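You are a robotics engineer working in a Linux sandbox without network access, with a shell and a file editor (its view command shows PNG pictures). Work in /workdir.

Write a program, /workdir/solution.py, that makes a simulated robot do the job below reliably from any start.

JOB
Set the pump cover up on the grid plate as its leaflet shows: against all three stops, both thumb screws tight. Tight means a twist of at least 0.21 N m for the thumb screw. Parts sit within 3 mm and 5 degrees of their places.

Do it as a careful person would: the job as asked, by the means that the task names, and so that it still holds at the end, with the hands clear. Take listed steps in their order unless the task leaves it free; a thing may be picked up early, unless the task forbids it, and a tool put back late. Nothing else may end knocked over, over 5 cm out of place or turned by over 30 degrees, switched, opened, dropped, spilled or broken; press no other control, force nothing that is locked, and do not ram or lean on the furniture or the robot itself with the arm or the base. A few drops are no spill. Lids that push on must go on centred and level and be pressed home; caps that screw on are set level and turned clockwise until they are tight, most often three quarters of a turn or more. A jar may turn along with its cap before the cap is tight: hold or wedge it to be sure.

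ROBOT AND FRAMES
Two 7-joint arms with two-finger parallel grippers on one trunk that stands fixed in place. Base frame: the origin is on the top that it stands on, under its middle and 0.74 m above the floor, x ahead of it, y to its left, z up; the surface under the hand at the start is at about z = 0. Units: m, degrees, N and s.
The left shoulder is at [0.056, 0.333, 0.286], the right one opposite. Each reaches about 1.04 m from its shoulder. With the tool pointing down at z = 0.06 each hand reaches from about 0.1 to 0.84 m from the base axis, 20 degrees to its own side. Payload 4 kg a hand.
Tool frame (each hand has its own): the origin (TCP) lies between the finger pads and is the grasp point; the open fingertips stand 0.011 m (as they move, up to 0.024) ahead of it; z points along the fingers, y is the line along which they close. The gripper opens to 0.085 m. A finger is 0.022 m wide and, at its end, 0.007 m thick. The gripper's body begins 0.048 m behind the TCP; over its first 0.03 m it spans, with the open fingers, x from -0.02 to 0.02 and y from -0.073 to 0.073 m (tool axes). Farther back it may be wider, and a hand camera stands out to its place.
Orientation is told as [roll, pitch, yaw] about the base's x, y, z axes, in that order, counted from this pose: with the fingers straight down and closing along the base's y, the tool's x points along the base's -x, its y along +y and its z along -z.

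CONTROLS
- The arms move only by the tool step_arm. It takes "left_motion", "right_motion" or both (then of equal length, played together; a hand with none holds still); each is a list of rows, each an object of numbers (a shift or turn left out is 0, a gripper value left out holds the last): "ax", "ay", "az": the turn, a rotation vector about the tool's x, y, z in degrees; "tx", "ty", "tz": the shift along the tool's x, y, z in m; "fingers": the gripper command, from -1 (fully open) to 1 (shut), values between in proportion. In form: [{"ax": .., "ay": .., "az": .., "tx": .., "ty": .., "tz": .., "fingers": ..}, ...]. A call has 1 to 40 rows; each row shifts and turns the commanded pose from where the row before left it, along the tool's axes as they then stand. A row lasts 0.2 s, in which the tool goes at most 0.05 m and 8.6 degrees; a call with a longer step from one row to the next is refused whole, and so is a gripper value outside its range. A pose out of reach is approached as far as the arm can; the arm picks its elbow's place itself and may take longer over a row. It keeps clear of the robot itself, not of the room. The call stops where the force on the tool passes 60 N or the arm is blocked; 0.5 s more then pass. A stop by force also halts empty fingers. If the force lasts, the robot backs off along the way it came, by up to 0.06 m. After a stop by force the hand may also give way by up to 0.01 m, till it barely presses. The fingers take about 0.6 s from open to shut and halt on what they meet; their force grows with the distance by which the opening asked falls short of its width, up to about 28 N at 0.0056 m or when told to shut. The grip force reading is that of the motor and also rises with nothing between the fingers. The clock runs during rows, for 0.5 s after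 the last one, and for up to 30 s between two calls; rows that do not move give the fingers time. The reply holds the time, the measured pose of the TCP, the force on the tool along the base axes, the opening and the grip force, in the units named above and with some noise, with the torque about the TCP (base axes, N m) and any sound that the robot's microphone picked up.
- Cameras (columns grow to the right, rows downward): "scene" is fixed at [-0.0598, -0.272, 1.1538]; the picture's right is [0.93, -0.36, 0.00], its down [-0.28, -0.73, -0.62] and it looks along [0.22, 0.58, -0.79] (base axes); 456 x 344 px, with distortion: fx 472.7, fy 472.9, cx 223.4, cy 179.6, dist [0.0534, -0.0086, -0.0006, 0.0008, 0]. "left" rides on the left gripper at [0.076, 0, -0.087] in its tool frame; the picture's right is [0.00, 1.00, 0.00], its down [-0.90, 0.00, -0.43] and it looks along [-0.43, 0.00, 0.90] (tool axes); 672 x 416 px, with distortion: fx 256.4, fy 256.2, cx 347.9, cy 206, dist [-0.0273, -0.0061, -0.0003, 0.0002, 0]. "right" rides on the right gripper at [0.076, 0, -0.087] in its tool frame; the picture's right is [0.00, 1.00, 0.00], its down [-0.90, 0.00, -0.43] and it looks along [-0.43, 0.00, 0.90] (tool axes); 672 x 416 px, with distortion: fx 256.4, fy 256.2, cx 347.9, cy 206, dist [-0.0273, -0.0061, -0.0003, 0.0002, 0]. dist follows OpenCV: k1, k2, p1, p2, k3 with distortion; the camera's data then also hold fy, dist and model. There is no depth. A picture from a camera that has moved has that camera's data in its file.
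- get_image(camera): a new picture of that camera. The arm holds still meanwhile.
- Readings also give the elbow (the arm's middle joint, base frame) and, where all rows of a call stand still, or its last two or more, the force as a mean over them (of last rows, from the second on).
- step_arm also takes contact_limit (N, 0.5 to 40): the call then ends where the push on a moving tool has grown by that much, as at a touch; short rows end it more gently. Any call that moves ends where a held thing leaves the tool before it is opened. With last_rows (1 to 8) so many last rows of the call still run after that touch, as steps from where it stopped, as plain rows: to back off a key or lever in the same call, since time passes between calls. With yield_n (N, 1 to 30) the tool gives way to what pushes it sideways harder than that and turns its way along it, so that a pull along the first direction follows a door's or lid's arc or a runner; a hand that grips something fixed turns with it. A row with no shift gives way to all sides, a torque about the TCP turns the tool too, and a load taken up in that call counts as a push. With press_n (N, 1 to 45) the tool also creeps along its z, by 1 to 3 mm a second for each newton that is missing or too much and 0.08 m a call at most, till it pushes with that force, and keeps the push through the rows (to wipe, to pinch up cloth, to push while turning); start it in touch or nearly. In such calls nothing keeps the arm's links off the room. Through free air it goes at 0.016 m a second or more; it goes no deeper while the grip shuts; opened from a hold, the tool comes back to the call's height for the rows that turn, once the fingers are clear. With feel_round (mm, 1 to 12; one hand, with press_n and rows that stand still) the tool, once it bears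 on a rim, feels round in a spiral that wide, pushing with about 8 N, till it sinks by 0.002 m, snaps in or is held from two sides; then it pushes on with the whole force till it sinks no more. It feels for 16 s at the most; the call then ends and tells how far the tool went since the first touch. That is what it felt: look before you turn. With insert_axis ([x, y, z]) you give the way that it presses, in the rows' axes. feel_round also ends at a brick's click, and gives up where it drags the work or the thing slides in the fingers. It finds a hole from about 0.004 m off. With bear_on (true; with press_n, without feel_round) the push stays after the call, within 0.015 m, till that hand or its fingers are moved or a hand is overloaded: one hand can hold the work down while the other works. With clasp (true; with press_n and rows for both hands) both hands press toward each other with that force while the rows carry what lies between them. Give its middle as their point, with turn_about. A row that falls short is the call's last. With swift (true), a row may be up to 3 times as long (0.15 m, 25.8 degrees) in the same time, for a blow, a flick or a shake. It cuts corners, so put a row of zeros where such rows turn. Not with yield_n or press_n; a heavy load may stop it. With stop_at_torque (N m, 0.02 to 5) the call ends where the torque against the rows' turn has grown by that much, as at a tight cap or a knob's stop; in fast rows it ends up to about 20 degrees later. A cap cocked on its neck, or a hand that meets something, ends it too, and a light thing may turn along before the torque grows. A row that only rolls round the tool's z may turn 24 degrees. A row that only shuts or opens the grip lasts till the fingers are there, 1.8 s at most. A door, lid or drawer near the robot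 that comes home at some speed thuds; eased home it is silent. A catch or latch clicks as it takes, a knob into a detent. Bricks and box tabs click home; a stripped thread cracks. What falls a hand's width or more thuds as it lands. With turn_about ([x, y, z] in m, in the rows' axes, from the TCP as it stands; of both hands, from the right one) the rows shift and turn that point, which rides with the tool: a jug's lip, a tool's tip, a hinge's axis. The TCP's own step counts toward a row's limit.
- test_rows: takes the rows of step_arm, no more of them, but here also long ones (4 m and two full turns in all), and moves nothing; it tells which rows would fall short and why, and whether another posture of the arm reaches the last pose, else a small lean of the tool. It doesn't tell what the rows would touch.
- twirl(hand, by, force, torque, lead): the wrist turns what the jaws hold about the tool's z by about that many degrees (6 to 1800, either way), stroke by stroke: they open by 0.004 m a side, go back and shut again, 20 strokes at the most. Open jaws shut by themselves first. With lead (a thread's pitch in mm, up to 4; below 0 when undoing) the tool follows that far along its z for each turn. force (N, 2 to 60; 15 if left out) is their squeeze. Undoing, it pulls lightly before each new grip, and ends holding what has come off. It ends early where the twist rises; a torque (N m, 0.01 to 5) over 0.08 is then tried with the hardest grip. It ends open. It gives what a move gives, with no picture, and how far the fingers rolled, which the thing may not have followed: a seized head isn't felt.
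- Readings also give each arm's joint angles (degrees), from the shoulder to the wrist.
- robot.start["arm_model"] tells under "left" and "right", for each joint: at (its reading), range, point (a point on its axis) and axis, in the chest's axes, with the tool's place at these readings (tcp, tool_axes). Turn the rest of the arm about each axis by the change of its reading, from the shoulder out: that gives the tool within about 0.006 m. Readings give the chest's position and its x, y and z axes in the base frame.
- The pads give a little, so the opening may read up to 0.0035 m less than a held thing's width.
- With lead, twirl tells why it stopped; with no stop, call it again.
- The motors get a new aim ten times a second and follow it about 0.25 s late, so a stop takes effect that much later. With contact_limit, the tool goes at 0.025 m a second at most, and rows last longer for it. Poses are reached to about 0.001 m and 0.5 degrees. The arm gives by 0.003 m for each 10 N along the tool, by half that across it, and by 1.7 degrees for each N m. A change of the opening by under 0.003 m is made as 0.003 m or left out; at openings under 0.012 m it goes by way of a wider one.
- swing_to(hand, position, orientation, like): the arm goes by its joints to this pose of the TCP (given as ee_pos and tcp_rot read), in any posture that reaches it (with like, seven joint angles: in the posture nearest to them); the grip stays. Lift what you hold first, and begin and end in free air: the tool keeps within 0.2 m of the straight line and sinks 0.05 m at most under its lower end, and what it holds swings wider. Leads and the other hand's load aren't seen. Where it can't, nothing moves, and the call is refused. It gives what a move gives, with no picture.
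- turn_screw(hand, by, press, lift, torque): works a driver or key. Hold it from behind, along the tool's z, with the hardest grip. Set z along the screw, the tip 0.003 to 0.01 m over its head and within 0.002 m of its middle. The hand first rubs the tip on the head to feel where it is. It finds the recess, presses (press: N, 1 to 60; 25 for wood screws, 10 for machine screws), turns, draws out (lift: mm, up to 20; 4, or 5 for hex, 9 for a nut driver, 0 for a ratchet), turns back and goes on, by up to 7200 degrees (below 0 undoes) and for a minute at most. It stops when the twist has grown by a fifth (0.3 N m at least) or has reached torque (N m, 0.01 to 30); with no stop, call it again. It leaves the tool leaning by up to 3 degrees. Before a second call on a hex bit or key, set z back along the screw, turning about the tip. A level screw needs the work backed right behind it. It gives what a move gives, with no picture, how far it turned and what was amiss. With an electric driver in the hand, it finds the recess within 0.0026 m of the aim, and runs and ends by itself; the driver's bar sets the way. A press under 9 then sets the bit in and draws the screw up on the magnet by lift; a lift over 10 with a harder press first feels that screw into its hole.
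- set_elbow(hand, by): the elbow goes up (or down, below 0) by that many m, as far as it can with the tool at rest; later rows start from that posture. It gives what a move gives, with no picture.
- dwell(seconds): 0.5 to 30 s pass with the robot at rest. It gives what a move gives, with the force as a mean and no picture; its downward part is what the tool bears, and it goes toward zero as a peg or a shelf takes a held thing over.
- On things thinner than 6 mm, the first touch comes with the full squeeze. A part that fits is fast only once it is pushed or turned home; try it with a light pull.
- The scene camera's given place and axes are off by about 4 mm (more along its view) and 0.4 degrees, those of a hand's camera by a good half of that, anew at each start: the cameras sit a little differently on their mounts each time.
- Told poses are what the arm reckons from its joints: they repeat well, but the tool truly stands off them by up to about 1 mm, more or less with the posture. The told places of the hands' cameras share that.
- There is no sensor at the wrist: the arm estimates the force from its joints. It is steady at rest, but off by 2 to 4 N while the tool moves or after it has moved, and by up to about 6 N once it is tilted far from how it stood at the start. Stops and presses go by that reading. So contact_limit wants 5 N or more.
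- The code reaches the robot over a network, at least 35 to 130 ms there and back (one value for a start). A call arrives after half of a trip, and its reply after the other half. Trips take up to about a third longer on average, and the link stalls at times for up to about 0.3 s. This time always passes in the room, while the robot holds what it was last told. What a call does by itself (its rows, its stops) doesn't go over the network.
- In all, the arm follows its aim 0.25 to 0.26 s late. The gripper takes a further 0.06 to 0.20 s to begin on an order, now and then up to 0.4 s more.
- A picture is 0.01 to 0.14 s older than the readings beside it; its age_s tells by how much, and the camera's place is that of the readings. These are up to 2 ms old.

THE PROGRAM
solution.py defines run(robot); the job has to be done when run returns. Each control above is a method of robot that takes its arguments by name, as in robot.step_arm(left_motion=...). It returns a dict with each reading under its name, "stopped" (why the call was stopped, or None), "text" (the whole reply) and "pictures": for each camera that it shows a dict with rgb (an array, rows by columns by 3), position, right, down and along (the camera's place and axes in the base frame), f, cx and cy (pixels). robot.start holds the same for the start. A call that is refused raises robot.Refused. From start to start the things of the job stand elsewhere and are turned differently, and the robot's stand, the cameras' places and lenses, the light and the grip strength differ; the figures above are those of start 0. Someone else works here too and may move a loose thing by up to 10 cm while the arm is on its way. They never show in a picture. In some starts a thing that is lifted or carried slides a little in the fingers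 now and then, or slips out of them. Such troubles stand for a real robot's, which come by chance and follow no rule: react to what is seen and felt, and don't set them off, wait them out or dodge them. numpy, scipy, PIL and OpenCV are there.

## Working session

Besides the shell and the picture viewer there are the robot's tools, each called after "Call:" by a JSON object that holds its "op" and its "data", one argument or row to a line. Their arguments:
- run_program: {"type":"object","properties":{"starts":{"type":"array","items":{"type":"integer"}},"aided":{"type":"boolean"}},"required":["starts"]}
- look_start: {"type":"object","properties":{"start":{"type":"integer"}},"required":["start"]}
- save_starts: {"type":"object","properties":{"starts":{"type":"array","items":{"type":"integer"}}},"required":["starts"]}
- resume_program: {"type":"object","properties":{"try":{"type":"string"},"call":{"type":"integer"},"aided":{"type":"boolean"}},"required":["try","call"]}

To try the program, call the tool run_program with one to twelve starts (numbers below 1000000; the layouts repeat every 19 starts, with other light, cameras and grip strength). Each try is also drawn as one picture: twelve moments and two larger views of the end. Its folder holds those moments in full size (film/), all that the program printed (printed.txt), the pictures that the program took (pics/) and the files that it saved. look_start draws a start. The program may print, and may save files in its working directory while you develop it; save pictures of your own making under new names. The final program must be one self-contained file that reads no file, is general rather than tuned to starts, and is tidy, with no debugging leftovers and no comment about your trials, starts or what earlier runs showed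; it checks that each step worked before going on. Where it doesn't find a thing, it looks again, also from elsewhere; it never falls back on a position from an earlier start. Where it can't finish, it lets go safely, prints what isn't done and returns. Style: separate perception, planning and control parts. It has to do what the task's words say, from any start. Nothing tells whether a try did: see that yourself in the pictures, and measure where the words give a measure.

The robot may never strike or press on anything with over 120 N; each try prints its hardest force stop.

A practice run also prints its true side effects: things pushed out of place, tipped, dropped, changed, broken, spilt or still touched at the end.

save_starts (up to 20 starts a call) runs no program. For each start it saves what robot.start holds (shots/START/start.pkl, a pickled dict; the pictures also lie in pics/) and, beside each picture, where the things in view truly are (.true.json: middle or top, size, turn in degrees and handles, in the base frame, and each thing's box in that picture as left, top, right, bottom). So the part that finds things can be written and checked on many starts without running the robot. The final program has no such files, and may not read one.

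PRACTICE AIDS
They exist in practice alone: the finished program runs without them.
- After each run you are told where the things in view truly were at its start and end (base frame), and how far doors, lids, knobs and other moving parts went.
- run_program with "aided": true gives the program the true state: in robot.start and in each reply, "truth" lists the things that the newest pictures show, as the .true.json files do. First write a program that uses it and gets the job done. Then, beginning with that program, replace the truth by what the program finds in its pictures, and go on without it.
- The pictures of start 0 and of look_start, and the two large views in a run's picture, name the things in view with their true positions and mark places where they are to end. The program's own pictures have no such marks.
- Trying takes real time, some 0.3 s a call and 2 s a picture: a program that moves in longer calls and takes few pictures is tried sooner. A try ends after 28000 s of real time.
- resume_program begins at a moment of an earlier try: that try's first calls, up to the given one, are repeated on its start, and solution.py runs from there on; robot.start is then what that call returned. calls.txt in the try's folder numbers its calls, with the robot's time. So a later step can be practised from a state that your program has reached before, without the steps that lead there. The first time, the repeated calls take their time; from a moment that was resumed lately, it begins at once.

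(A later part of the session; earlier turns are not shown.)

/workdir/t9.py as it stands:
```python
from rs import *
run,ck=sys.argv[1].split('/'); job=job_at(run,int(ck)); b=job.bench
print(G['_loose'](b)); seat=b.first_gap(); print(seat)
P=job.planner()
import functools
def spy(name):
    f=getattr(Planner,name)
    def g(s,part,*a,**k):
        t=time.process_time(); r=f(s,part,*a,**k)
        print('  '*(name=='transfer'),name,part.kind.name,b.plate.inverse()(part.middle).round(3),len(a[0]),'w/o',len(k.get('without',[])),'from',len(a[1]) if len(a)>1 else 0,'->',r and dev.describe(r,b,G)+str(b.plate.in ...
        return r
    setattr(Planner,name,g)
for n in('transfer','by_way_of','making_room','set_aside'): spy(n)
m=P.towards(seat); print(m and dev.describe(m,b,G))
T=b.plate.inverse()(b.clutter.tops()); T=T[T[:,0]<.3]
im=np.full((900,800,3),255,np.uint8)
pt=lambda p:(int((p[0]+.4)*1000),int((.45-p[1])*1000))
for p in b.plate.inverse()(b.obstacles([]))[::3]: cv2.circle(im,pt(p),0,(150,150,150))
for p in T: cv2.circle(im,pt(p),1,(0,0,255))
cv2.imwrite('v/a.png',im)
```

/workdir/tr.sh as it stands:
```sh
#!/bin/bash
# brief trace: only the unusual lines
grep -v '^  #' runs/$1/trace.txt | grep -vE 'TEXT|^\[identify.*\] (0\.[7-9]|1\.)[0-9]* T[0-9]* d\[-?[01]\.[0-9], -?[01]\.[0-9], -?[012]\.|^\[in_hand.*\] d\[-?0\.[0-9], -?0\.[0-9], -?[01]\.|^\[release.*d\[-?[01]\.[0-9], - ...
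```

Call:
{"op": "run_program", "data": {
  "starts": [16,17,18,29,32,24,19],
  "aided": true
}}

```text
start 16: the program ran to its end; ended at 1594 s after 673 calls; force stops 0; side effects: none; picture: runs/019_start16/film.png
truly, at the start (base frame, m): blue rest middle [0.463, 0.37, 0.017], turned -41.0 degrees; blue rest middle [0.191, 0.179, 0.017], turned -35.0 degrees; blue rest middle [0.474, 0.313, 0.017], turned 101.0 degrees; red stop middle [0.095, 0.19, 0.026], turned 8.0 degrees; red stop middle [0.328, 0.215, 0.026], turned -147.0 degrees; red stop middle [0.35, 0.203, 0.008], turned 117.0 degrees; cast pump cover middle [0.457, -0.009, 0.017], turned -21.0 degrees; green heel post middle [0.219, -0.146, 0.026], turned -169.0 degrees; target tower middle [0.366, 0.235, 0.022], turned 23.0 degrees; clamp strap middle [0.45, 0.188, 0.006], turned 128.0 degrees; green heel post middle [0.216, 0.056, 0.026], turned 84.0 degrees; target tower middle [0.197, 0.016, 0.041], turned 10.0 degrees; clamp strap middle [0.191, 0.104, 0.006], turned 65.0 degrees; thumb screw middle [0.156, -0.057, 0.01], turned 77.0 degrees; thumb screw middle [0.4, -0.196, 0.039], turned -83.0 degrees; clamp holder middle [0.397, -0.168, 0.012], turned -83.0 degrees
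truly, at the end (base frame, m): blue rest middle [0.283, 0.1, 0.019], turned 101.0 degrees; red stop middle [0.343, 0.131, 0.029], turned -34.0 degrees; red stop middle [0.373, 0.1, 0.029], turned -162.0 degrees; red stop middle [0.373, 0.04, 0.029], turned -138.0 degrees; cast pump cover middle [0.318, 0.071, 0.053], turned -90.0 degrees; green heel post middle [0.313, 0.16, 0.029], turned -64.0 degrees; target tower middle [0.373, -0.02, 0.044], turned -30.0 degrees; clamp strap middle [0.313, 0.134, 0.05], turned 90.0 degrees; green heel post middle [0.313, -0.02, 0.029], turned 84.0 degrees; target tower middle [0.373, 0.16, 0.044], turned 30.0 degrees; clamp strap middle [0.313, 0.007, 0.05], turned -90.0 degrees; thumb screw middle [0.313, 0.01, 0.045], turned -133.0 degrees; thumb screw middle [0.313, 0.13, 0.045], turned -69.0 degrees
Setback: the heel post is not in the fingers as it should be.
Setback: a tower did not stay where it was put.
The pump cover is set up.

start 17: the program ran to its end; ended at 1699 s after 745 calls; force stops 0; side effects: none; picture: runs/019_start17/film.png
truly, at the start (base frame, m): blue rest middle [0.449, 0.195, 0.017], turned -48.0 degrees; blue rest middle [0.161, 0.029, 0.01], turned 138.0 degrees; blue rest middle [0.127, 0.16, 0.017], turned 162.0 degrees; red stop middle [0.251, 0.266, 0.033], turned -91.0 degrees; red stop middle [0.425, 0.323, 0.026], turned -86.0 degrees; red stop middle [0.515, 0.19, 0.026], turned 16.0 degrees; cast pump cover middle [0.46, 0.094, 0.017], turned -89.0 degrees; green heel post middle [0.268, -0.063, 0.026], turned 76.0 degrees; target tower middle [0.367, -0.153, 0.041], turned 60.0 degrees; clamp strap middle [0.229, 0.39, 0.006], turned -157.0 degrees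; green heel post middle [0.441, -0.119, 0.026], turned -51.0 degrees; target tower middle [0.452, -0.043, 0.041], turned -33.0 degrees; clamp strap middle [0.471, -0.133, 0.006], turned -55.0 degrees; thumb screw middle [0.315, -0.018, 0.035], turned 81.0 degrees; thumb screw middle [0.258, -0.198, 0.039], turned -106.0 degrees; rest and stop holder middle [0.313, 0.293, 0.01], turned -91.0 degrees
truly, at the end (base frame, m): red stop middle [0.374, 0.04, 0.029], turned -122.0 degrees; red stop middle [0.373, 0.1, 0.029], turned -83.0 degrees; red stop middle [0.343, 0.131, 0.029], turned 77.0 degrees; cast pump cover middle [0.319, 0.072, 0.053], turned -90.0 degrees; green heel post middle [0.313, 0.16, 0.029], turned 148.0 degrees; target tower middle [0.373, 0.16, 0.044], turned 90.0 degrees; clamp strap middle [0.313, 0.006, 0.05], turned -90.0 degrees; green heel post middle [0.313, -0.02, 0.029], turned -14.0 degrees; target tower middle [0.373, -0.02, 0.044], turned -30.0 degrees; clamp strap middle [0.313, 0.134, 0.05], turned 90.0 degrees; thumb screw middle [0.313, 0.01, 0.045], turned -98.0 degrees; thumb screw middle [0.313, 0.13, 0.045], turned -69.0 degrees
Setback: the fingers do not hold the rest.
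Setback: a thumb screw was not lifted.
Setback: a thumb screw did not stay where it was put.
The pump cover is set up.

start 18: the program ran to its end; ended at 1550 s after 627 calls; force stops 0; side effects: none; picture: runs/019_start18/film.png
truly, at the start (base frame, m): blue rest middle [0.342, 0.268, 0.017], turned 167.0 degrees; blue rest middle [0.138, -0.057, 0.017], turned -16.0 degrees; blue rest middle [0.106, 0.043, 0.017], turned 1.0 degrees; red stop middle [0.076, 0.086, 0.026], turned -112.0 degrees; red stop middle [0.164, 0.399, 0.026], turned -128.0 degrees; red stop middle [0.356, 0.224, 0.026], turned 45.0 degrees; cast pump cover middle [0.363, 0.039, 0.017], turned -96.0 degrees; green heel post middle [0.42, -0.1, 0.026], turned 127.0 degrees; target tower middle [0.311, 0.188, 0.041], turned 66.0 degrees; clamp strap middle [0.378, 0.411, 0.006], turned 3.0 degrees; green heel post middle [0.122, 0.116, 0.026], turned 102.0 degrees; target tower middle [0.336, -0.103, 0.041], turned -12.0 degrees; clamp strap middle [0.268, -0.062, 0.006], turned -2.0 degrees; thumb screw middle [0.107, -0.134, 0.039], turned -102.0 degrees; thumb screw middle [0.333, -0.171, 0.01], turned 4.0 degrees; set-up leaflet middle [0.542, 0.07, 0.133], turned -90.0 degrees
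truly, at the end (base frame, m): blue rest middle [0.243, 0.1, 0.02], turned -177.0 degrees; blue rest middle [-0.087, 0.13, 0.017], turned -62.0 degrees; blue rest middle [0.183, 0.1, 0.02], turned -28.0 degrees; red stop middle [0.076, 0.086, 0.026], turned -112.0 degrees; red stop middle [0.164, 0.399, 0.026], turned -128.0 degrees; red stop middle [0.356, 0.224, 0.026], turned 45.0 degrees; cast pump cover middle [0.363, 0.039, 0.017], turned -96.0 degrees; green heel post middle [0.42, -0.1, 0.026], turned 127.0 degrees; target tower middle [0.311, 0.188, 0.041], turned 66.0 degrees; clamp strap middle [0.378, 0.411, 0.006], turned 3.0 degrees; green heel post middle [0.122, 0.116, 0.026], turned 102.0 degrees; target tower middle [0.336, -0.103, 0.041], turned -12.0 degrees; clamp strap middle [0.268, -0.062, 0.006], turned -2.0 degrees; thumb screw middle [0.107, -0.134, 0.039], turned -102.0 degrees; thumb screw middle [0.333, -0.171, 0.01], turned 4.0 degrees
Setback: the fingers do not hold the rest.
The pump cover is not set up: no way was found to bring the rest at hole (1, 0) into place.
Not in place: rest at hole (1, 0), stop at hole (-2, 1), stop at hole (-1, 2), stop at hole (1, 2), heel post at hole (-3, 0), heel post at hole (3, 0), cover at hole (0, 0), strap at hole (-2, 0), strap at hole (2, 0), thumb screw at hole (-2, 0), thumb screw at hole (2, 0), tower at hole (-3, 2), tower at hole (3, 2).
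Not tight: thumb screw at hole (-2, 0), thumb screw at hole (2, 0).

start 29: the program ran to its end; ended at 1445 s after 623 calls; force stops 0; side effects: none; picture: runs/019_start29/film.png
truly, at the start (base frame, m): blue rest middle [0.442, 0.316, 0.017], turned 62.0 degrees; blue rest middle [0.396, 0.363, 0.017], turned -37.0 degrees; blue rest middle [0.074, 0.232, 0.017], turned 170.0 degrees; red stop middle [0.18, 0.195, 0.026], turned 36.0 degrees; red stop middle [0.267, 0.318, 0.033], turned -90.0 degrees; red stop middle [0.433, 0.207, 0.026], turned -161.0 degrees; cast pump cover middle [0.454, 0.062, 0.017], turned 167.0 degrees; green heel post middle [0.386, -0.064, 0.026], turned -106.0 degrees; target tower middle [0.445, -0.102, 0.041], turned 30.0 degrees; clamp strap middle [0.272, 0.4, 0.006], turned -93.0 degrees; green heel post middle [0.183, 0.027, 0.026], turned 1.0 degrees; target tower middle [0.468, 0.156, 0.041], turned -134.0 degrees; clamp strap middle [0.1, -0.01, 0.006], turned 161.0 degrees; thumb screw middle [0.253, -0.09, 0.01], turned -110.0 degrees; thumb screw middle [0.259, -0.222, 0.026], turned -33.0 degrees; rest and stop holder middle [0.267, 0.29, 0.01], turned -90.0 degrees
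truly, at the end (base frame, m): red stop middle [0.343, 0.131, 0.029], turned 21.0 degrees; red stop middle [0.374, 0.1, 0.029], turned -76.0 degrees; red stop middle [0.373, 0.04, 0.029], turned 154.0 degrees; cast pump cover middle [0.319, 0.071, 0.053], turned -90.0 degrees; target tower middle [0.373, 0.16, 0.044], turned 30.0 degrees; clamp strap middle [0.313, 0.133, 0.05], turned 90.0 degrees; green heel post middle [0.313, -0.02, 0.029], turned -30.0 degrees; target tower middle [0.373, -0.02, 0.044], turned -150.0 degrees; clamp strap middle [0.314, 0.006, 0.05], turned -91.0 degrees; thumb screw middle [0.313, 0.01, 0.045], turned -64.0 degrees; thumb screw middle [0.313, 0.13, 0.045], turned -171.0 degrees
Setback: a thumb screw did not stay where it was put.
The pump cover is set up.

start 32: the program ran to its end; ended at 1281 s after 553 calls; force stops 0; side effects: none; picture: runs/019_start32/film.png
truly, at the start (base frame, m): blue rest middle [-0.005, 0.223, 0.017], turned -11.0 degrees; blue rest middle [0.121, 0.181, 0.017], turned 100.0 degrees; blue rest middle [0.38, 0.262, 0.017], turned 72.0 degrees; red stop middle [0.038, 0.19, 0.026], turned -47.0 degrees; red stop middle [0.233, 0.394, 0.026], turned -109.0 degrees; red stop middle [0.383, 0.205, 0.026], turned 171.0 degrees; cast pump cover middle [0.371, 0.091, 0.017], turned -170.0 degrees; green heel post middle [0.165, -0.211, 0.026], turned -87.0 degrees; target tower middle [0.069, -0.089, 0.041], turned -125.0 degrees; clamp strap middle [0.392, 0.345, 0.006], turned -11.0 degrees; green heel post middle [0.357, -0.06, 0.026], turned 155.0 degrees; target tower middle [0.105, 0.085, 0.041], turned -125.0 degrees; clamp strap middle [0.382, -0.137, 0.006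], turned -50.0 degrees; thumb screw middle [0.226, -0.047, 0.018], turned -86.0 degrees; thumb screw middle [0.23, -0.176, 0.039], turned -89.0 degrees; set-up leaflet middle [0.548, 0.058, 0.133], turned -90.0 degrees
truly, at the end (base frame, m): blue rest middle [0.183, 0.1, 0.019], turned 146.0 degrees; red stop middle [0.274, 0.1, 0.029], turned -92.0 degrees; red stop middle [0.273, 0.04, 0.029], turned -108.0 degrees; red stop middle [0.243, 0.131, 0.029], turned 170.0 degrees; cast pump cover middle [0.219, 0.072, 0.053], turned -91.0 degrees; green heel post middle [0.213, -0.02, 0.029], turned -86.0 degrees; target tower middle [0.273, 0.16, 0.044], turned -30.0 degrees; clamp strap middle [0.213, 0.007, 0.05], turned -89.0 degrees; green heel post middle [0.213, 0.16, 0.029], turned 172.0 degrees; target tower middle [0.273, -0.02, 0.044], turned 150.0 degrees; clamp strap middle [0.213, 0.134, 0.05], turned 91.0 degrees; thumb screw middle [0.213, 0.01, 0.045], turned 69.0 degrees; thumb screw middle [0.213, 0.13, 0.045], turned -123.0 degrees
The pump cover is set up.

start 24: the program ran to its end; ended at 1196 s after 504 calls; force stops 0; side effects: none; picture: runs/019_start24/film.png
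truly, at the start (base frame, m): blue rest middle [0.488, 0.201, 0.017], turned 10.0 degrees; blue rest middle [0.334, 0.409, 0.017], turned 58.0 degrees; blue rest middle [0.206, 0.236, 0.017], turned 6.0 degrees; red stop middle [0.111, 0.142, 0.026], turned 127.0 degrees; red stop middle [0.219, 0.376, 0.026], turned 155.0 degrees; red stop middle [0.364, 0.211, 0.026], turned 157.0 degrees; cast pump cover middle [0.473, 0.064, 0.017], turned -88.0 degrees; green heel post middle [0.484, -0.133, 0.026], turned -51.0 degrees; target tower middle [0.402, -0.255, 0.041], turned -115.0 degrees; clamp strap middle [0.446, 0.248, 0.006], turned -82.0 degrees; green heel post middle [0.162, -0.25, 0.026], turned 175.0 degrees; target tower middle [0.47, -0.049, 0.041], turned -19.0 degrees; clamp strap middle [0.156, 0.081, 0.006], turned -147.0 degrees; thumb screw middle [0.298, -0.066, 0.01], turned 130.0 degrees; thumb screw middle [0.146, -0.147, 0.01], turned -167.0 degrees; rest and stop holder middle [0.323, 0.29, 0.01], turned -90.0 degrees
truly, at the end (base frame, m): red stop middle [0.374, 0.1, 0.029], turned 113.0 degrees; red stop middle [0.373, 0.04, 0.029], turned 140.0 degrees; red stop middle [0.343, 0.131, 0.029], turned 143.0 degrees; cast pump cover middle [0.319, 0.072, 0.053], turned -90.0 degrees; green heel post middle [0.313, 0.16, 0.029], turned -10.0 degrees; target tower middle [0.373, 0.16, 0.044], turned -30.0 degrees; clamp strap middle [0.313, 0.006, 0.05], turned -90.0 degrees; green heel post middle [0.313, -0.02, 0.029], turned -170.0 degrees; target tower middle [0.373, -0.02, 0.044], turned -30.0 degrees; clamp strap middle [0.314, 0.134, 0.05], turned 90.0 degrees; thumb screw middle [0.313, 0.13, 0.045], turned -142.0 degrees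; thumb screw middle [0.313, 0.01, 0.045], turned -86.0 degrees
The pump cover is set up.

start 19: the program ran to its end; ended at 1373 s after 585 calls; force stops 0; side effects: none; picture: runs/019_start19/film.png
truly, at the start (base frame, m): blue rest middle [0.146, 0.619, 0.017], turned 109.0 degrees; blue rest middle [0.469, 0.574, 0.017], turned -12.0 degrees; blue rest middle [0.399, 0.786, 0.017], turned 136.0 degrees; red stop middle [0.214, 0.66, 0.026], turned -32.0 degrees; red stop middle [0.259, 0.763, 0.008], turned 176.0 degrees; red stop middle [0.392, 0.614, 0.026], turned -149.0 degrees; cast pump cover middle [0.456, 0.457, 0.017], turned -57.0 degrees; green heel post middle [0.436, 0.172, 0.026], turned -45.0 degrees; target tower middle [0.238, 0.337, 0.041], turned -54.0 degrees; clamp strap middle [0.361, 0.334, 0.006], turned -16.0 degrees; green heel post middle [0.488, 0.193, 0.026], turned 88.0 degrees; target tower middle [0.219, 0.409, 0.041], turned -22.0 degrees; clamp strap middle [0.476, 0.654, 0.006], turned -103.0 degrees; thumb screw middle [0.31, 0.261, 0.039], turned -101.0 degrees; thumb screw middle [0.299, 0.206, 0.039], turned -101.0 degrees; lamp ring middle [0.478, 0.095, 0.006], turned -90.0 degrees
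truly, at the end (base frame, m): red stop middle [0.343, 0.531, 0.029], turned -62.0 degrees; red stop middle [0.373, 0.44, 0.029], turned -161.0 degrees; red stop middle [0.373, 0.5, 0.029], turned -179.0 degrees; cast pump cover middle [0.319, 0.471, 0.053], turned -90.0 degrees; green heel post middle [0.313, 0.381, 0.029], turned -73.0 degrees; target tower middle [0.373, 0.56, 0.044], turned -30.0 degrees; clamp strap middle [0.314, 0.534, 0.05], turned 91.0 degrees; green heel post middle [0.313, 0.56, 0.029], turned 179.0 degrees; target tower middle [0.373, 0.38, 0.044], turned -91.0 degrees; clamp strap middle [0.313, 0.406, 0.05], turned -90.0 degrees; thumb screw middle [0.313, 0.53, 0.045], turned -99.0 degrees; thumb screw middle [0.313, 0.41, 0.045], turned -89.0 degrees
The pump cover is set up.
```

```bash
cd /workdir; ./tr.sh 019_start18 200; awk '/^== CK/{n++} n>=3' runs/019_start18/trace.txt | cut -c1-200 | head -60
```

```text
[take_stock 33.9s] 20 views,2 holders; rest [-198,127,7]; rest [29,-108,6]; rest [127,-75,-7] T180; stop [-153,141,16]; stop [-328,-50,18]; stop [-16,-136,17];  post [-45,-92,11];  post [170,206,11]; cover [32,147,-9]; strap [-340,162,-11]; strap [132,55,-11]; screw [224,101,-2] T80; screw [205,-106,48]; tower [-117,96,43]; tower [173,122,43] T0 missing []
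48 > r rest (-0.198,0.127) T0 -> (-1,1) w20 lean -0/0 gap 8.0/8.0 cost 1.9
72 > r rest (0.029,-0.108) T0 -> (-1,-1) w20 lean -0/0 gap 8.0/8.0 cost 2.6
95 > r rest (0.127,-0.075) T180 -> bench w20 lean 30/30 gap 4.7/8.0 cost 6.2
[in_hand 0.1s] d[-1.1,0.1,1.7] r[0.0,0.0,0.0] like 0.94 agree 0.99
123 > r rest (-0.100,-0.271) T180 -> bench w20 lean 30/30 gap 8.0/8.0 cost 4.4
[in_hand 0.1s] d[-1.5,0.0,2.3] r[-0.0,0.0,-0.0] like 1.03 agree 1.00
147 > r rest (-0.101,-0.271) T180 -> bench w20 lean 30/30 gap 8.0/8.0 cost 4.4
[in_hand 0.1s] d[-1.4,0.0,2.1] r[0.0,0.0,0.0] like 1.02 agree 1.00
172 > r rest (-0.100,-0.271) T180 -> bench w20 lean 30/30 gap 8.0/8.0 cost 4.4
198 > r rest (-0.100,-0.271) T180 -> bench w20 lean 30/30 gap 8.0/8.0 cost 4.4
[in_hand 0.1s] d[-1.3,0.1,2.0] r[0.0,0.0,-0.0] like 1.02 agree 1.00
223 > r rest (-0.100,-0.271) T180 -> bench w20 lean 30/30 gap 8.0/8.0 cost 4.4
[in_hand 0.1s] d[-1.4,0.0,2.2] r[0.0,0.0,-0.0] like 1.04 agree 1.00
248 > r rest (-0.100,-0.271) T180 -> bench w20 lean 30/30 gap 8.0/8.0 cost 4.4
[in_hand 0.1s] d[-1.5,0.0,2.2] r[0.0,0.0,0.0] like 1.03 agree 1.00
273 > r rest (-0.100,-0.271) T180 -> bench w20 lean 30/30 gap 8.0/8.0 cost 4.4
[in_hand 0.1s] d[-1.2,0.0,1.9] r[0.0,0.0,0.0] like 0.99 agree 1.00
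297 > r rest (-0.100,-0.271) T180 -> bench w20 lean 30/30 gap 8.0/8.0 cost 4.4
PRINT Setback: the fingers do not hold the rest.
[search_near 0.3s] stop [-153,141,16]; stop [-328,-50,18]; stop [-16,-136,17];  post [-45,-92,11];  post [170,206,11]; cover [32,147,-9]; strap [-340,162,-11]; strap [132,55,-11]; screw [224,101,-2] T
324 > r rest (-0.080,-0.178) T180 -> bench w20 lean 30/30 gap 8.0/8.0 cost 5.5
[in_hand 0.1s] d[-1.3,-0.1,2.0] r[-0.0,0.0,-0.0] like 1.06 agree 1.00
351 > r rest (-0.029,-0.300) T180 -> bench w20 lean 30/30 gap 8.0/8.0 cost 4.7
[in_hand 0.1s] d[-1.4,-0.1,2.0] r[-0.0,0.0,-0.0] like 1.05 agree 1.00
379 > r rest (-0.060,-0.300) T180 -> bench w20 lean 30/30 gap 8.0/8.0 cost 5.0
[in_hand 0.1s] d[-1.1,-0.0,1.7] r[-0.0,0.0,-0.0] like 1.02 agree 1.00
407 > r rest (-0.100,-0.220) T180 -> bench w20 lean 30/30 gap 8.0/8.0 cost 5.2
434 > r rest (-0.030,-0.300) T180 -> bench w20 lean 30/30 gap 8.0/8.0 cost 4.7
462 > r rest (-0.060,-0.300) T180 -> bench w20 lean 30/30 gap 8.0/8.0 cost 5.0
[in_hand 0.1s] d[-1.4,0.0,2.2] r[0.0,0.0,0.0] like 1.02 agree 1.00
489 > r rest (-0.100,-0.220) T180 -> bench w20 lean 30/30 gap 8.0/8.0 cost 5.2
514 > r rest (-0.029,-0.300) T180 -> bench w20 lean 30/30 gap 8.0/8.0 cost 4.7
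542 > r rest (-0.060,-0.300) T180 -> bench w20 lean 30/30 gap 8.0/8.0 cost 5.0
570 > r rest (-0.100,-0.220) T180 -> bench w20 lean 30/30 gap 8.0/8.0 cost 5.2
597 > r rest (-0.030,-0.300) T180 -> bench w20 lean 30/30 gap 8.0/8.0 cost 4.6
PRINT The pump cover is not set up: no way was found to bring the rest (1,0) into place.
== CK 95 rest at hole (1, 0)
[towards 6.8s] r rest (0.127,-0.075) T180 -> bench w20 lean 30/30 gap 4.7/8.0 cost 6.2
  #96 step_ r t218 1 [0.1, -0.2, -15.2]   -> [182.6, 99.8, 144.5] [-0.2, 0.1, 30.5] F[-1.0, 2.0, 0.0] o35.5
  #97 swing r t220     -> [108.9, -50.1, 170.2] [-10.9, -9.9, 79.6] F[-1.0, 2.0, -1.0] o35.5
  #98 img right
  #99 swing r t224     -> [127.5, 18.8, 150.2] [-27.2, -2.6, 24.9] F[-0.0, 2.0, -1.0] o35.5
  #100 img right
  #101 step_ r t225 1 [0.0, 0.0, 0.0] [0.32]  -> [127.4, 18.9, 150.3] [-27.5, -2.8, 24.9] F[1.0, 2.0, -1.0] o29.6
  #102 swing r t227     -> [154.1, -1.9, 152.2] [-23.2, 13.6, 35.7] F[0.0, 2.0, 0.0] o29.6
  #103 swing r t229     -> [159.9, -19.4, 141.7] [0.2, 29.9, 60.0] F[-0.0, 4.0, 1.0] o29.6
  #104 step_ r t230 2 [-19.7, -0.0, 34.0]   -> [159.2, -19.3, 102.2] [0.0, 30.0, 59.9] F[1.0, 3.0, 1.0] o29.6
  #105 img right
[identify 0.7s] 0.96 T180 d[-0.4, -0.7, 0.0] r[-0.0, 0.0, -1.3]
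[sighted 4.5s] r rest (0.128,-0.075) T180 -> bench w20 lean 30/30 gap 3.3/8.0 cost 4.3
  #106 step_ r t233 1 [0.0, 0.0, 0.0] [0.39]  -> [159.3, -19.2, 102.7] [0.0, 29.9, 59.9] F[1.0, 3.0, 1.0] o26.5
  #107 step_ r t234 2 [19.7, 0.5, -33.8]   -> [159.5, -19.2, 141.6] [0.1, 29.8, 60.0] F[0.0, 3.0, 1.0] o26.5
  #108 swing r t235     -> [168.2, -26.8, 141.6] [-0.3, 29.8, 44.9] F[0.0, 3.0, 2.0] o26.5
  #109 step_ r t236 2 [-19.7, -0.0, 34.0]   -> [168.2, -27.0, 102.4] [-0.3, 29.9, 44.9] F[0.0, 2.0, 2.0] o26.5
  #110 step_ r t242 27 [-0.0, 0.0, 80.0]  {'contact_limit': 7.0} -> [139.8, -55.1, 33.8] [-0.2, 29.9, 44.9] F[-1.0, 4.0, 2.0] o26.5
  #111 step_ r t243 1 [0.0, 0.0, 0.0] [1.0]  -> [139.8, -55.1, 33.8] [-0.2, 29.9, 44.9] F[-1.0, 4.0, 2.0] o19.5
  #112 img right
[in_hand 0.0s] d[-0.1, -0.1, 0.1] r[0.0, -0.1, 0.0] like 1.07 agree 0.94
  #113 step_ r t246 9 [15.0, 0.0, -26.0]  {'contact_limit': 16.0} -> [139.8, -55.4, 63.1] [-0.2, 29.8, 44.9] F[2.0, 4.0, 1.0] o19.5
  #114 step_ r t247 3 [44.9, -0.4, -77.3]   -> [140.4, -55.4, 152.6] [-0.2, 29.8, 44.9] F[2.0, 3.0, 1.0] o19.5
  #115 swing r t249     -> [84.0, 53.6, 167.4] [-1.2, 21.1, 27.5] F[1.0, 2.0, 2.0] o19.5
  #116 swing r t251     -> [-55.5, 170.7, 153.0] [0.1, 29.9, 0.2] F[-0.0, 3.0, 2.0] o19.5
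  #117 step_ r t252 3 [-42.9, -0.0, 74.3]   -> [-54.9, 170.7, 66.6] [0.1, 30.0, 0.3] F[-0.0, 2.0, 3.0] o19.5
  #118 img right
[in_hand 0.1s] d[-1.1, 0.1, 1.7] r[0.0, 0.0, 0.0] like 0.94 agree 0.99
  #119 step_ r t253 1 [-4.8, -0.1, 8.7]   -> [-55.8, 169.8, 56.9] [0.1, 29.9, 0.3] F[-0.0, 3.0, 3.0] o19.5
  #120 step_ r t257 16 [-11.5, -0.0, 19.9]  {'contact_limit': 7.0} -> [-55.5, 170.0, 35.0] [0.1, 29.9, 0.3] F[0.0, 4.0, 2.0] o19.5
  #121 step_ r t258 1 [0.0, 0.0, 0.0] [0.16]  -> [-55.5, 170.0, 34.9] [0.1, 29.9, 0.3] F[0.0, 4.0, 2.0] o35.5
  #122 step_ r t259 6 [-0.0, 0.0, -80.0]   -> [-15.1, 170.0, 103.9] [0.2, 29.9, 0.3] F[-1.0, 2.0, 2.0] o35.5
  #123 img right
[release 0.1s] ended d[-0.9, 0.0, 0.2] r[-0.3, -0.1, 0.2]
== CK 123 rest at hole (1, 0)
[towards 29.9s] r rest (-0.100,-0.271) T180 -> bench w20 lean 30/30 gap 8.0/8.0 cost 4.4
  #124 step_ r t290 2 [18.4, -0.0, -32.5]   -> [-15.3, 170.1, 141.5] [0.1, 29.9, 0.3] F[-0.0, 2.0, 2.0] o35.5
  #125 swing r t293     -> [-62.7, 170.3, 172.5] [0.3, -11.9, 6.2] F[0.0, 1.0, -2.0] o35.5
  #126 img right
  #127 swing r t298     -> [-15.8, 179.8, 183.0] [25.2, 8.9, 43.1] F[0.0, 2.0, 1.0] o35.5
  #128 swing r t300     -> [33.4, 151.0, 153.2] [32.8, -5.6, 69.2] F[-1.0, 1.0, 2.0] o35.5
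  #129 img right
  #130 step_ r t301 1 [0.0, 0.0, 0.0] [0.16]  -> [33.6, 151.1, 153.2] [32.8, -5.6, 69.2] F[-1.0, 1.0, 2.0] o35.5
  #131 swing r t303     -> [-5.7, 152.0, 150.1] [24.6, 15.9, 43.1] F[-1.0, 2.0, 2.0] o35.5
  #132 swing r t305     -> [-11.0, 172.7, 141.7] [-0.4, 30.1, -0.2] F[-1.0, 3.0, 1.0] o35.5
  #133 step_ r t306 2 [-20.3, 0.2, 35.4]   -> [-10.3, 172.8, 99.9] [-0.3, 30.2, 0.0] F[-0.0, 3.0, 2.0] o35.5
  #134 img right
[identify 0.4s] 1.02 T180 d[-1.4, -1.7, -0.2] r[0.3, 0.1, 0.4]
[sighted 3.0s] r rest (-0.098,-0.272) T180 -> bench w20 lean 30/30 gap 8.0/8.0 cost 2.4
  #135 step_ r t308 1 [0.0, 0.0, 0.0] [0.16]  -> [-10.6, 172.4, 100.2] [-0.3, 30.1, -0.1] F[-0.0, 2.0, 2.0] o35.5
  #136 step_ r t308 1 [0.9, -2.1, 0.9]   -> [-11.9, 170.6, 100.2] [-0.3, 30.1, -0.1] F[1.0, 2.0, 2.0] o35.5
  #137 step_ r t314 27 [-0.0, 0.0, 80.0]  {'contact_limit': 7.0} -> [-51.4, 170.1, 30.8] [0.0, 29.9, 0.1] F[-1.0, 3.0, 3.0] o35.5
  #138 step_ r t316 1 [0.0, 0.0, 0.0] [1.0]  -> [-51.2, 170.1, 31.0] [0.1, 29.9, 0.1] F[-1.0, 3.0, 3.0] o19.5
  #139 img right
[in_hand 0.0s] d[-0.2, -0.0, -0.1] r[-0.0, 0.0, -0.0] like 1.04 agree 1.00
  #140 step_ r t318 9 [15.0, -0.0, -26.0]  {'contact_limit': 16.0} -> [-51.5, 169.8, 61.1] [0.1, 29.9, 0.1] F[0.0, 3.0, 2.0] o19.5
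  #141 step_ r t319 1 [0.8, -0.0, -3.3]   -> [-50.9, 171.1, 64.4] [0.1, 29.9, 0.1] F[-0.0, 2.0, 2.0] o19.5
  #142 img right
[in_hand 0.1s] d[-1.5, 0.0, 2.3] r[-0.0, 0.0, -0.0] like 1.03 agree 1.00
```

```bash
cd /workdir && OMP_NUM_THREADS=1 python t9.py 019_start18/95 2>&1 | tail -n +2 | cut -c1-200;  OMP_NUM_THREADS=1 python t9.py 019_start18/123 2>&1 | tail -n +2| cut -c1-200
```

```text
rest at hole (1, 0)
   transfer rest [ 0.127 -0.075 -0.007] 1 w/o 0 from 0 -> None 0.9s
   transfer rest [ 0.127 -0.075 -0.007] 3 w/o 0 from 0 -> None 0.0s
 by_way_of rest [ 0.127 -0.075 -0.007] 3 w/o 0 from 1 -> None 0.0s
   transfer rest [ 0.127 -0.075 -0.007] 4 w/o 1 from 0 -> None 0.4s
   transfer rest [ 0.127 -0.075 -0.007] 4 w/o 1 from 0 -> None 0.4s
   transfer rest [ 0.127 -0.075 -0.007] 4 w/o 2 from 0 -> None 0.4s
 making_room rest [ 0.127 -0.075 -0.007] 4 w/o 0 from 0 -> None 1.2s
   transfer rest [ 0.127 -0.075 -0.007] 48 w/o 0 from 0 -> None 0.6s
 by_way_of rest [ 0.127 -0.075 -0.007] 48 w/o 0 from 4 -> None 0.6s
   transfer rest [ 0.127 -0.075 -0.007] 4 w/o 0 from 0 -> r rest (0.127,-0.075) T180 -> bench w20 lean 30/30 gap 4.7/8.0 cost 4.2[-0.1   -0.27   0.016] 1.2s
   transfer rest [ 0.127 -0.075 -0.007] 48 w/o 0 from 1 -> r rest (0.127,-0.075) T180 -> bench w20 lean 60/-30 gap 8.0/8.0 cost 5.0[-0.1   -0.247 -0.007] 1.1s
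 by_way_of rest [ 0.127 -0.075 -0.007] 4 w/o 0 from 48 -> r rest (0.127,-0.075) T180 -> bench w20 lean 30/30 gap 4.7/8.0 cost 6.2[-0.1   -0.27   0.016] 2.3s
r rest (0.127,-0.075) T180 -> bench w20 lean 30/30 gap 4.7/8.0 cost 6.2
rest at hole (1, 0)
   transfer rest [-0.1   -0.271 -0.007] 1 w/o 0 from 0 -> None 0.8s
   transfer rest [-0.1   -0.271 -0.007] 3 w/o 0 from 0 -> None 0.0s
 by_way_of rest [-0.1   -0.271 -0.007] 3 w/o 0 from 1 -> None 0.0s
   transfer rest [-0.1   -0.271 -0.007] 4 w/o 1 from 0 -> None 0.4s
 making_room rest [-0.1   -0.271 -0.007] 4 w/o 0 from 0 -> None 0.4s
   transfer rest [-0.1   -0.271 -0.007] 48 w/o 0 from 0 -> r rest (-0.100,-0.271) T180 -> bench w20 lean 60/-30 gap 8.0/8.0 cost 4.9[-0.1   -0.247 -0.007] 1.1s
   transfer rest [-0.1   -0.271 -0.007] 4 w/o 0 from 1 -> None 0.3s
   transfer rest [-0.1   -0.271 -0.007] 4 w/o 0 from 47 -> r rest (-0.100,-0.271) T180 -> (3, -2) w20 lean 60/-30 gap 8.0/8.0 cost 5.3[ 0.09  -0.06  -0.013] 1.8s
   transfer rest [-0.1   -0.271 -0.007] 1 w/o 0 from 0 -> None 0.1s
   transfer rest [-0.1   -0.271 -0.007] 46 w/o 0 from 0 -> r rest (-0.100,-0.271) T180 -> bench w20 lean 60/-30 gap 8.0/8.0 cost 5.1[-0.05   0.129 -0.007] 1.2s
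   transfer rest [-0.1   -0.271 -0.007] 4 w/o 0 from 1 -> None 0.1s
   transfer rest [-0.1   -0.271 -0.007] 4 w/o 0 from 45 -> l rest (-0.100,-0.271) T180 -> (3, -2) w20 lean 45/-45 gap 8.0/8.0 cost 5.7[ 0.09  -0.06  -0.013] 1.8s
   transfer rest [-0.1   -0.271 -0.007] 1 w/o 0 from 0 -> None 0.3s
   transfer rest [-0.1   -0.271 -0.007] 44 w/o 0 from 0 -> r rest (-0.100,-0.271) T180 -> bench w20 lean 60/-30 gap 8.0/8.0 cost 5.1[-0.042 -0.28  -0.007] 1.1s
   transfer rest [-0.1   -0.271 -0.007] 4 w/o 0 from 1 -> None 1.1s
   transfer rest [-0.1   -0.271 -0.007] 4 w/o 0 from 43 -> l rest (-0.100,-0.271) T180 -> (3, -2) w20 lean -30/60 gap 8.0/8.0 cost 5.7[ 0.09  -0.06  -0.013] 2.0s
   transfer rest [-0.1   -0.271 -0.007] 1 w/o 0 from 0 -> None 0.1s
   transfer rest [-0.1   -0.271 -0.007] 42 w/o 0 from 0 -> r rest (-0.100,-0.271) T180 -> bench w20 lean 60/-30 gap 8.0/8.0 cost 5.2[-0.05   0.152 -0.007] 1.1s
   transfer rest [-0.1   -0.271 -0.007] 4 w/o 0 from 1 -> None 0.1s
   transfer rest [-0.1   -0.271 -0.007] 4 w/o 0 from 41 -> l rest (-0.100,-0.271) T180 -> (3, -2) w20 lean -30/60 gap 8.0/8.0 cost 5.7[ 0.09  -0.06  -0.013] 1.8s
   transfer rest [-0.1   -0.271 -0.007] 1 w/o 0 from 0 -> None 0.1s
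   transfer rest [-0.1   -0.271 -0.007] 40 w/o 0 from 0 -> r rest (-0.100,-0.271) T180 -> bench w20 lean 60/-30 gap 8.0/8.0 cost 5.2[-0.047  0.14  -0.007] 1.1s
   transfer rest [-0.1   -0.271 -0.007] 4 w/o 0 from 1 -> None 0.1s
   transfer rest [-0.1   -0.271 -0.007] 4 w/o 0 from 39 -> r rest (-0.100,-0.271) T180 -> (3, -2) w20 lean 60/-30 gap 8.0/8.0 cost 5.8[ 0.09  -0.06  -0.013] 1.9s
   transfer rest [-0.1   -0.271 -0.007] 1 w/o 0 from 0 -> None 0.4s
   transfer rest [-0.1   -0.271 -0.007] 38 w/o 0 from 0 -> r rest (-0.100,-0.271) T180 -> bench w20 lean -45/45 gap 8.0/8.0 cost 6.0[-0.089 -0.25  -0.007] 1.3s
   transfer rest [-0.1   -0.271 -0.007] 4 w/o 0 from 1 -> None 0.1s
   transfer rest [-0.1   -0.271 -0.007] 4 w/o 0 from 37 -> r rest (-0.100,-0.271) T180 -> (3, -2) w20 lean 45/-45 gap 8.0/8.0 cost 5.9[ 0.09  -0.06  -0.013] 1.7s
   transfer rest [-0.1   -0.271 -0.007] 1 w/o 0 from 0 -> None 0.1s
 by_way_of rest [-0.1   -0.271 -0.007] 48 w/o 0 from 4 -> None 20.9s
   transfer rest [-0.1   -0.271 -0.007] 4 w/o 0 from 0 -> r rest (-0.100,-0.271) T180 -> bench w20 lean 30/30 gap 8.0/8.0 cost 2.4[-0.1   -0.27   0.016] 0.5s
   transfer rest [-0.1   -0.271 -0.007] 48 w/o 0 from 1 -> r rest (-0.100,-0.271) T180 -> bench w20 lean 60/-30 gap 8.0/8.0 cost 5.0[-0.1   -0.247 -0.007] 1.2s
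 by_way_of rest [-0.1   -0.271 -0.007] 4 w/o 0 from 48 -> r rest (-0.100,-0.271) T180 -> bench w20 lean 30/30 gap 8.0/8.0 cost 4.4[-0.1   -0.27   0.016] 1.7s
r rest (-0.100,-0.271) T180 -> bench w20 lean 30/30 gap 8.0/8.0 cost 4.4
```

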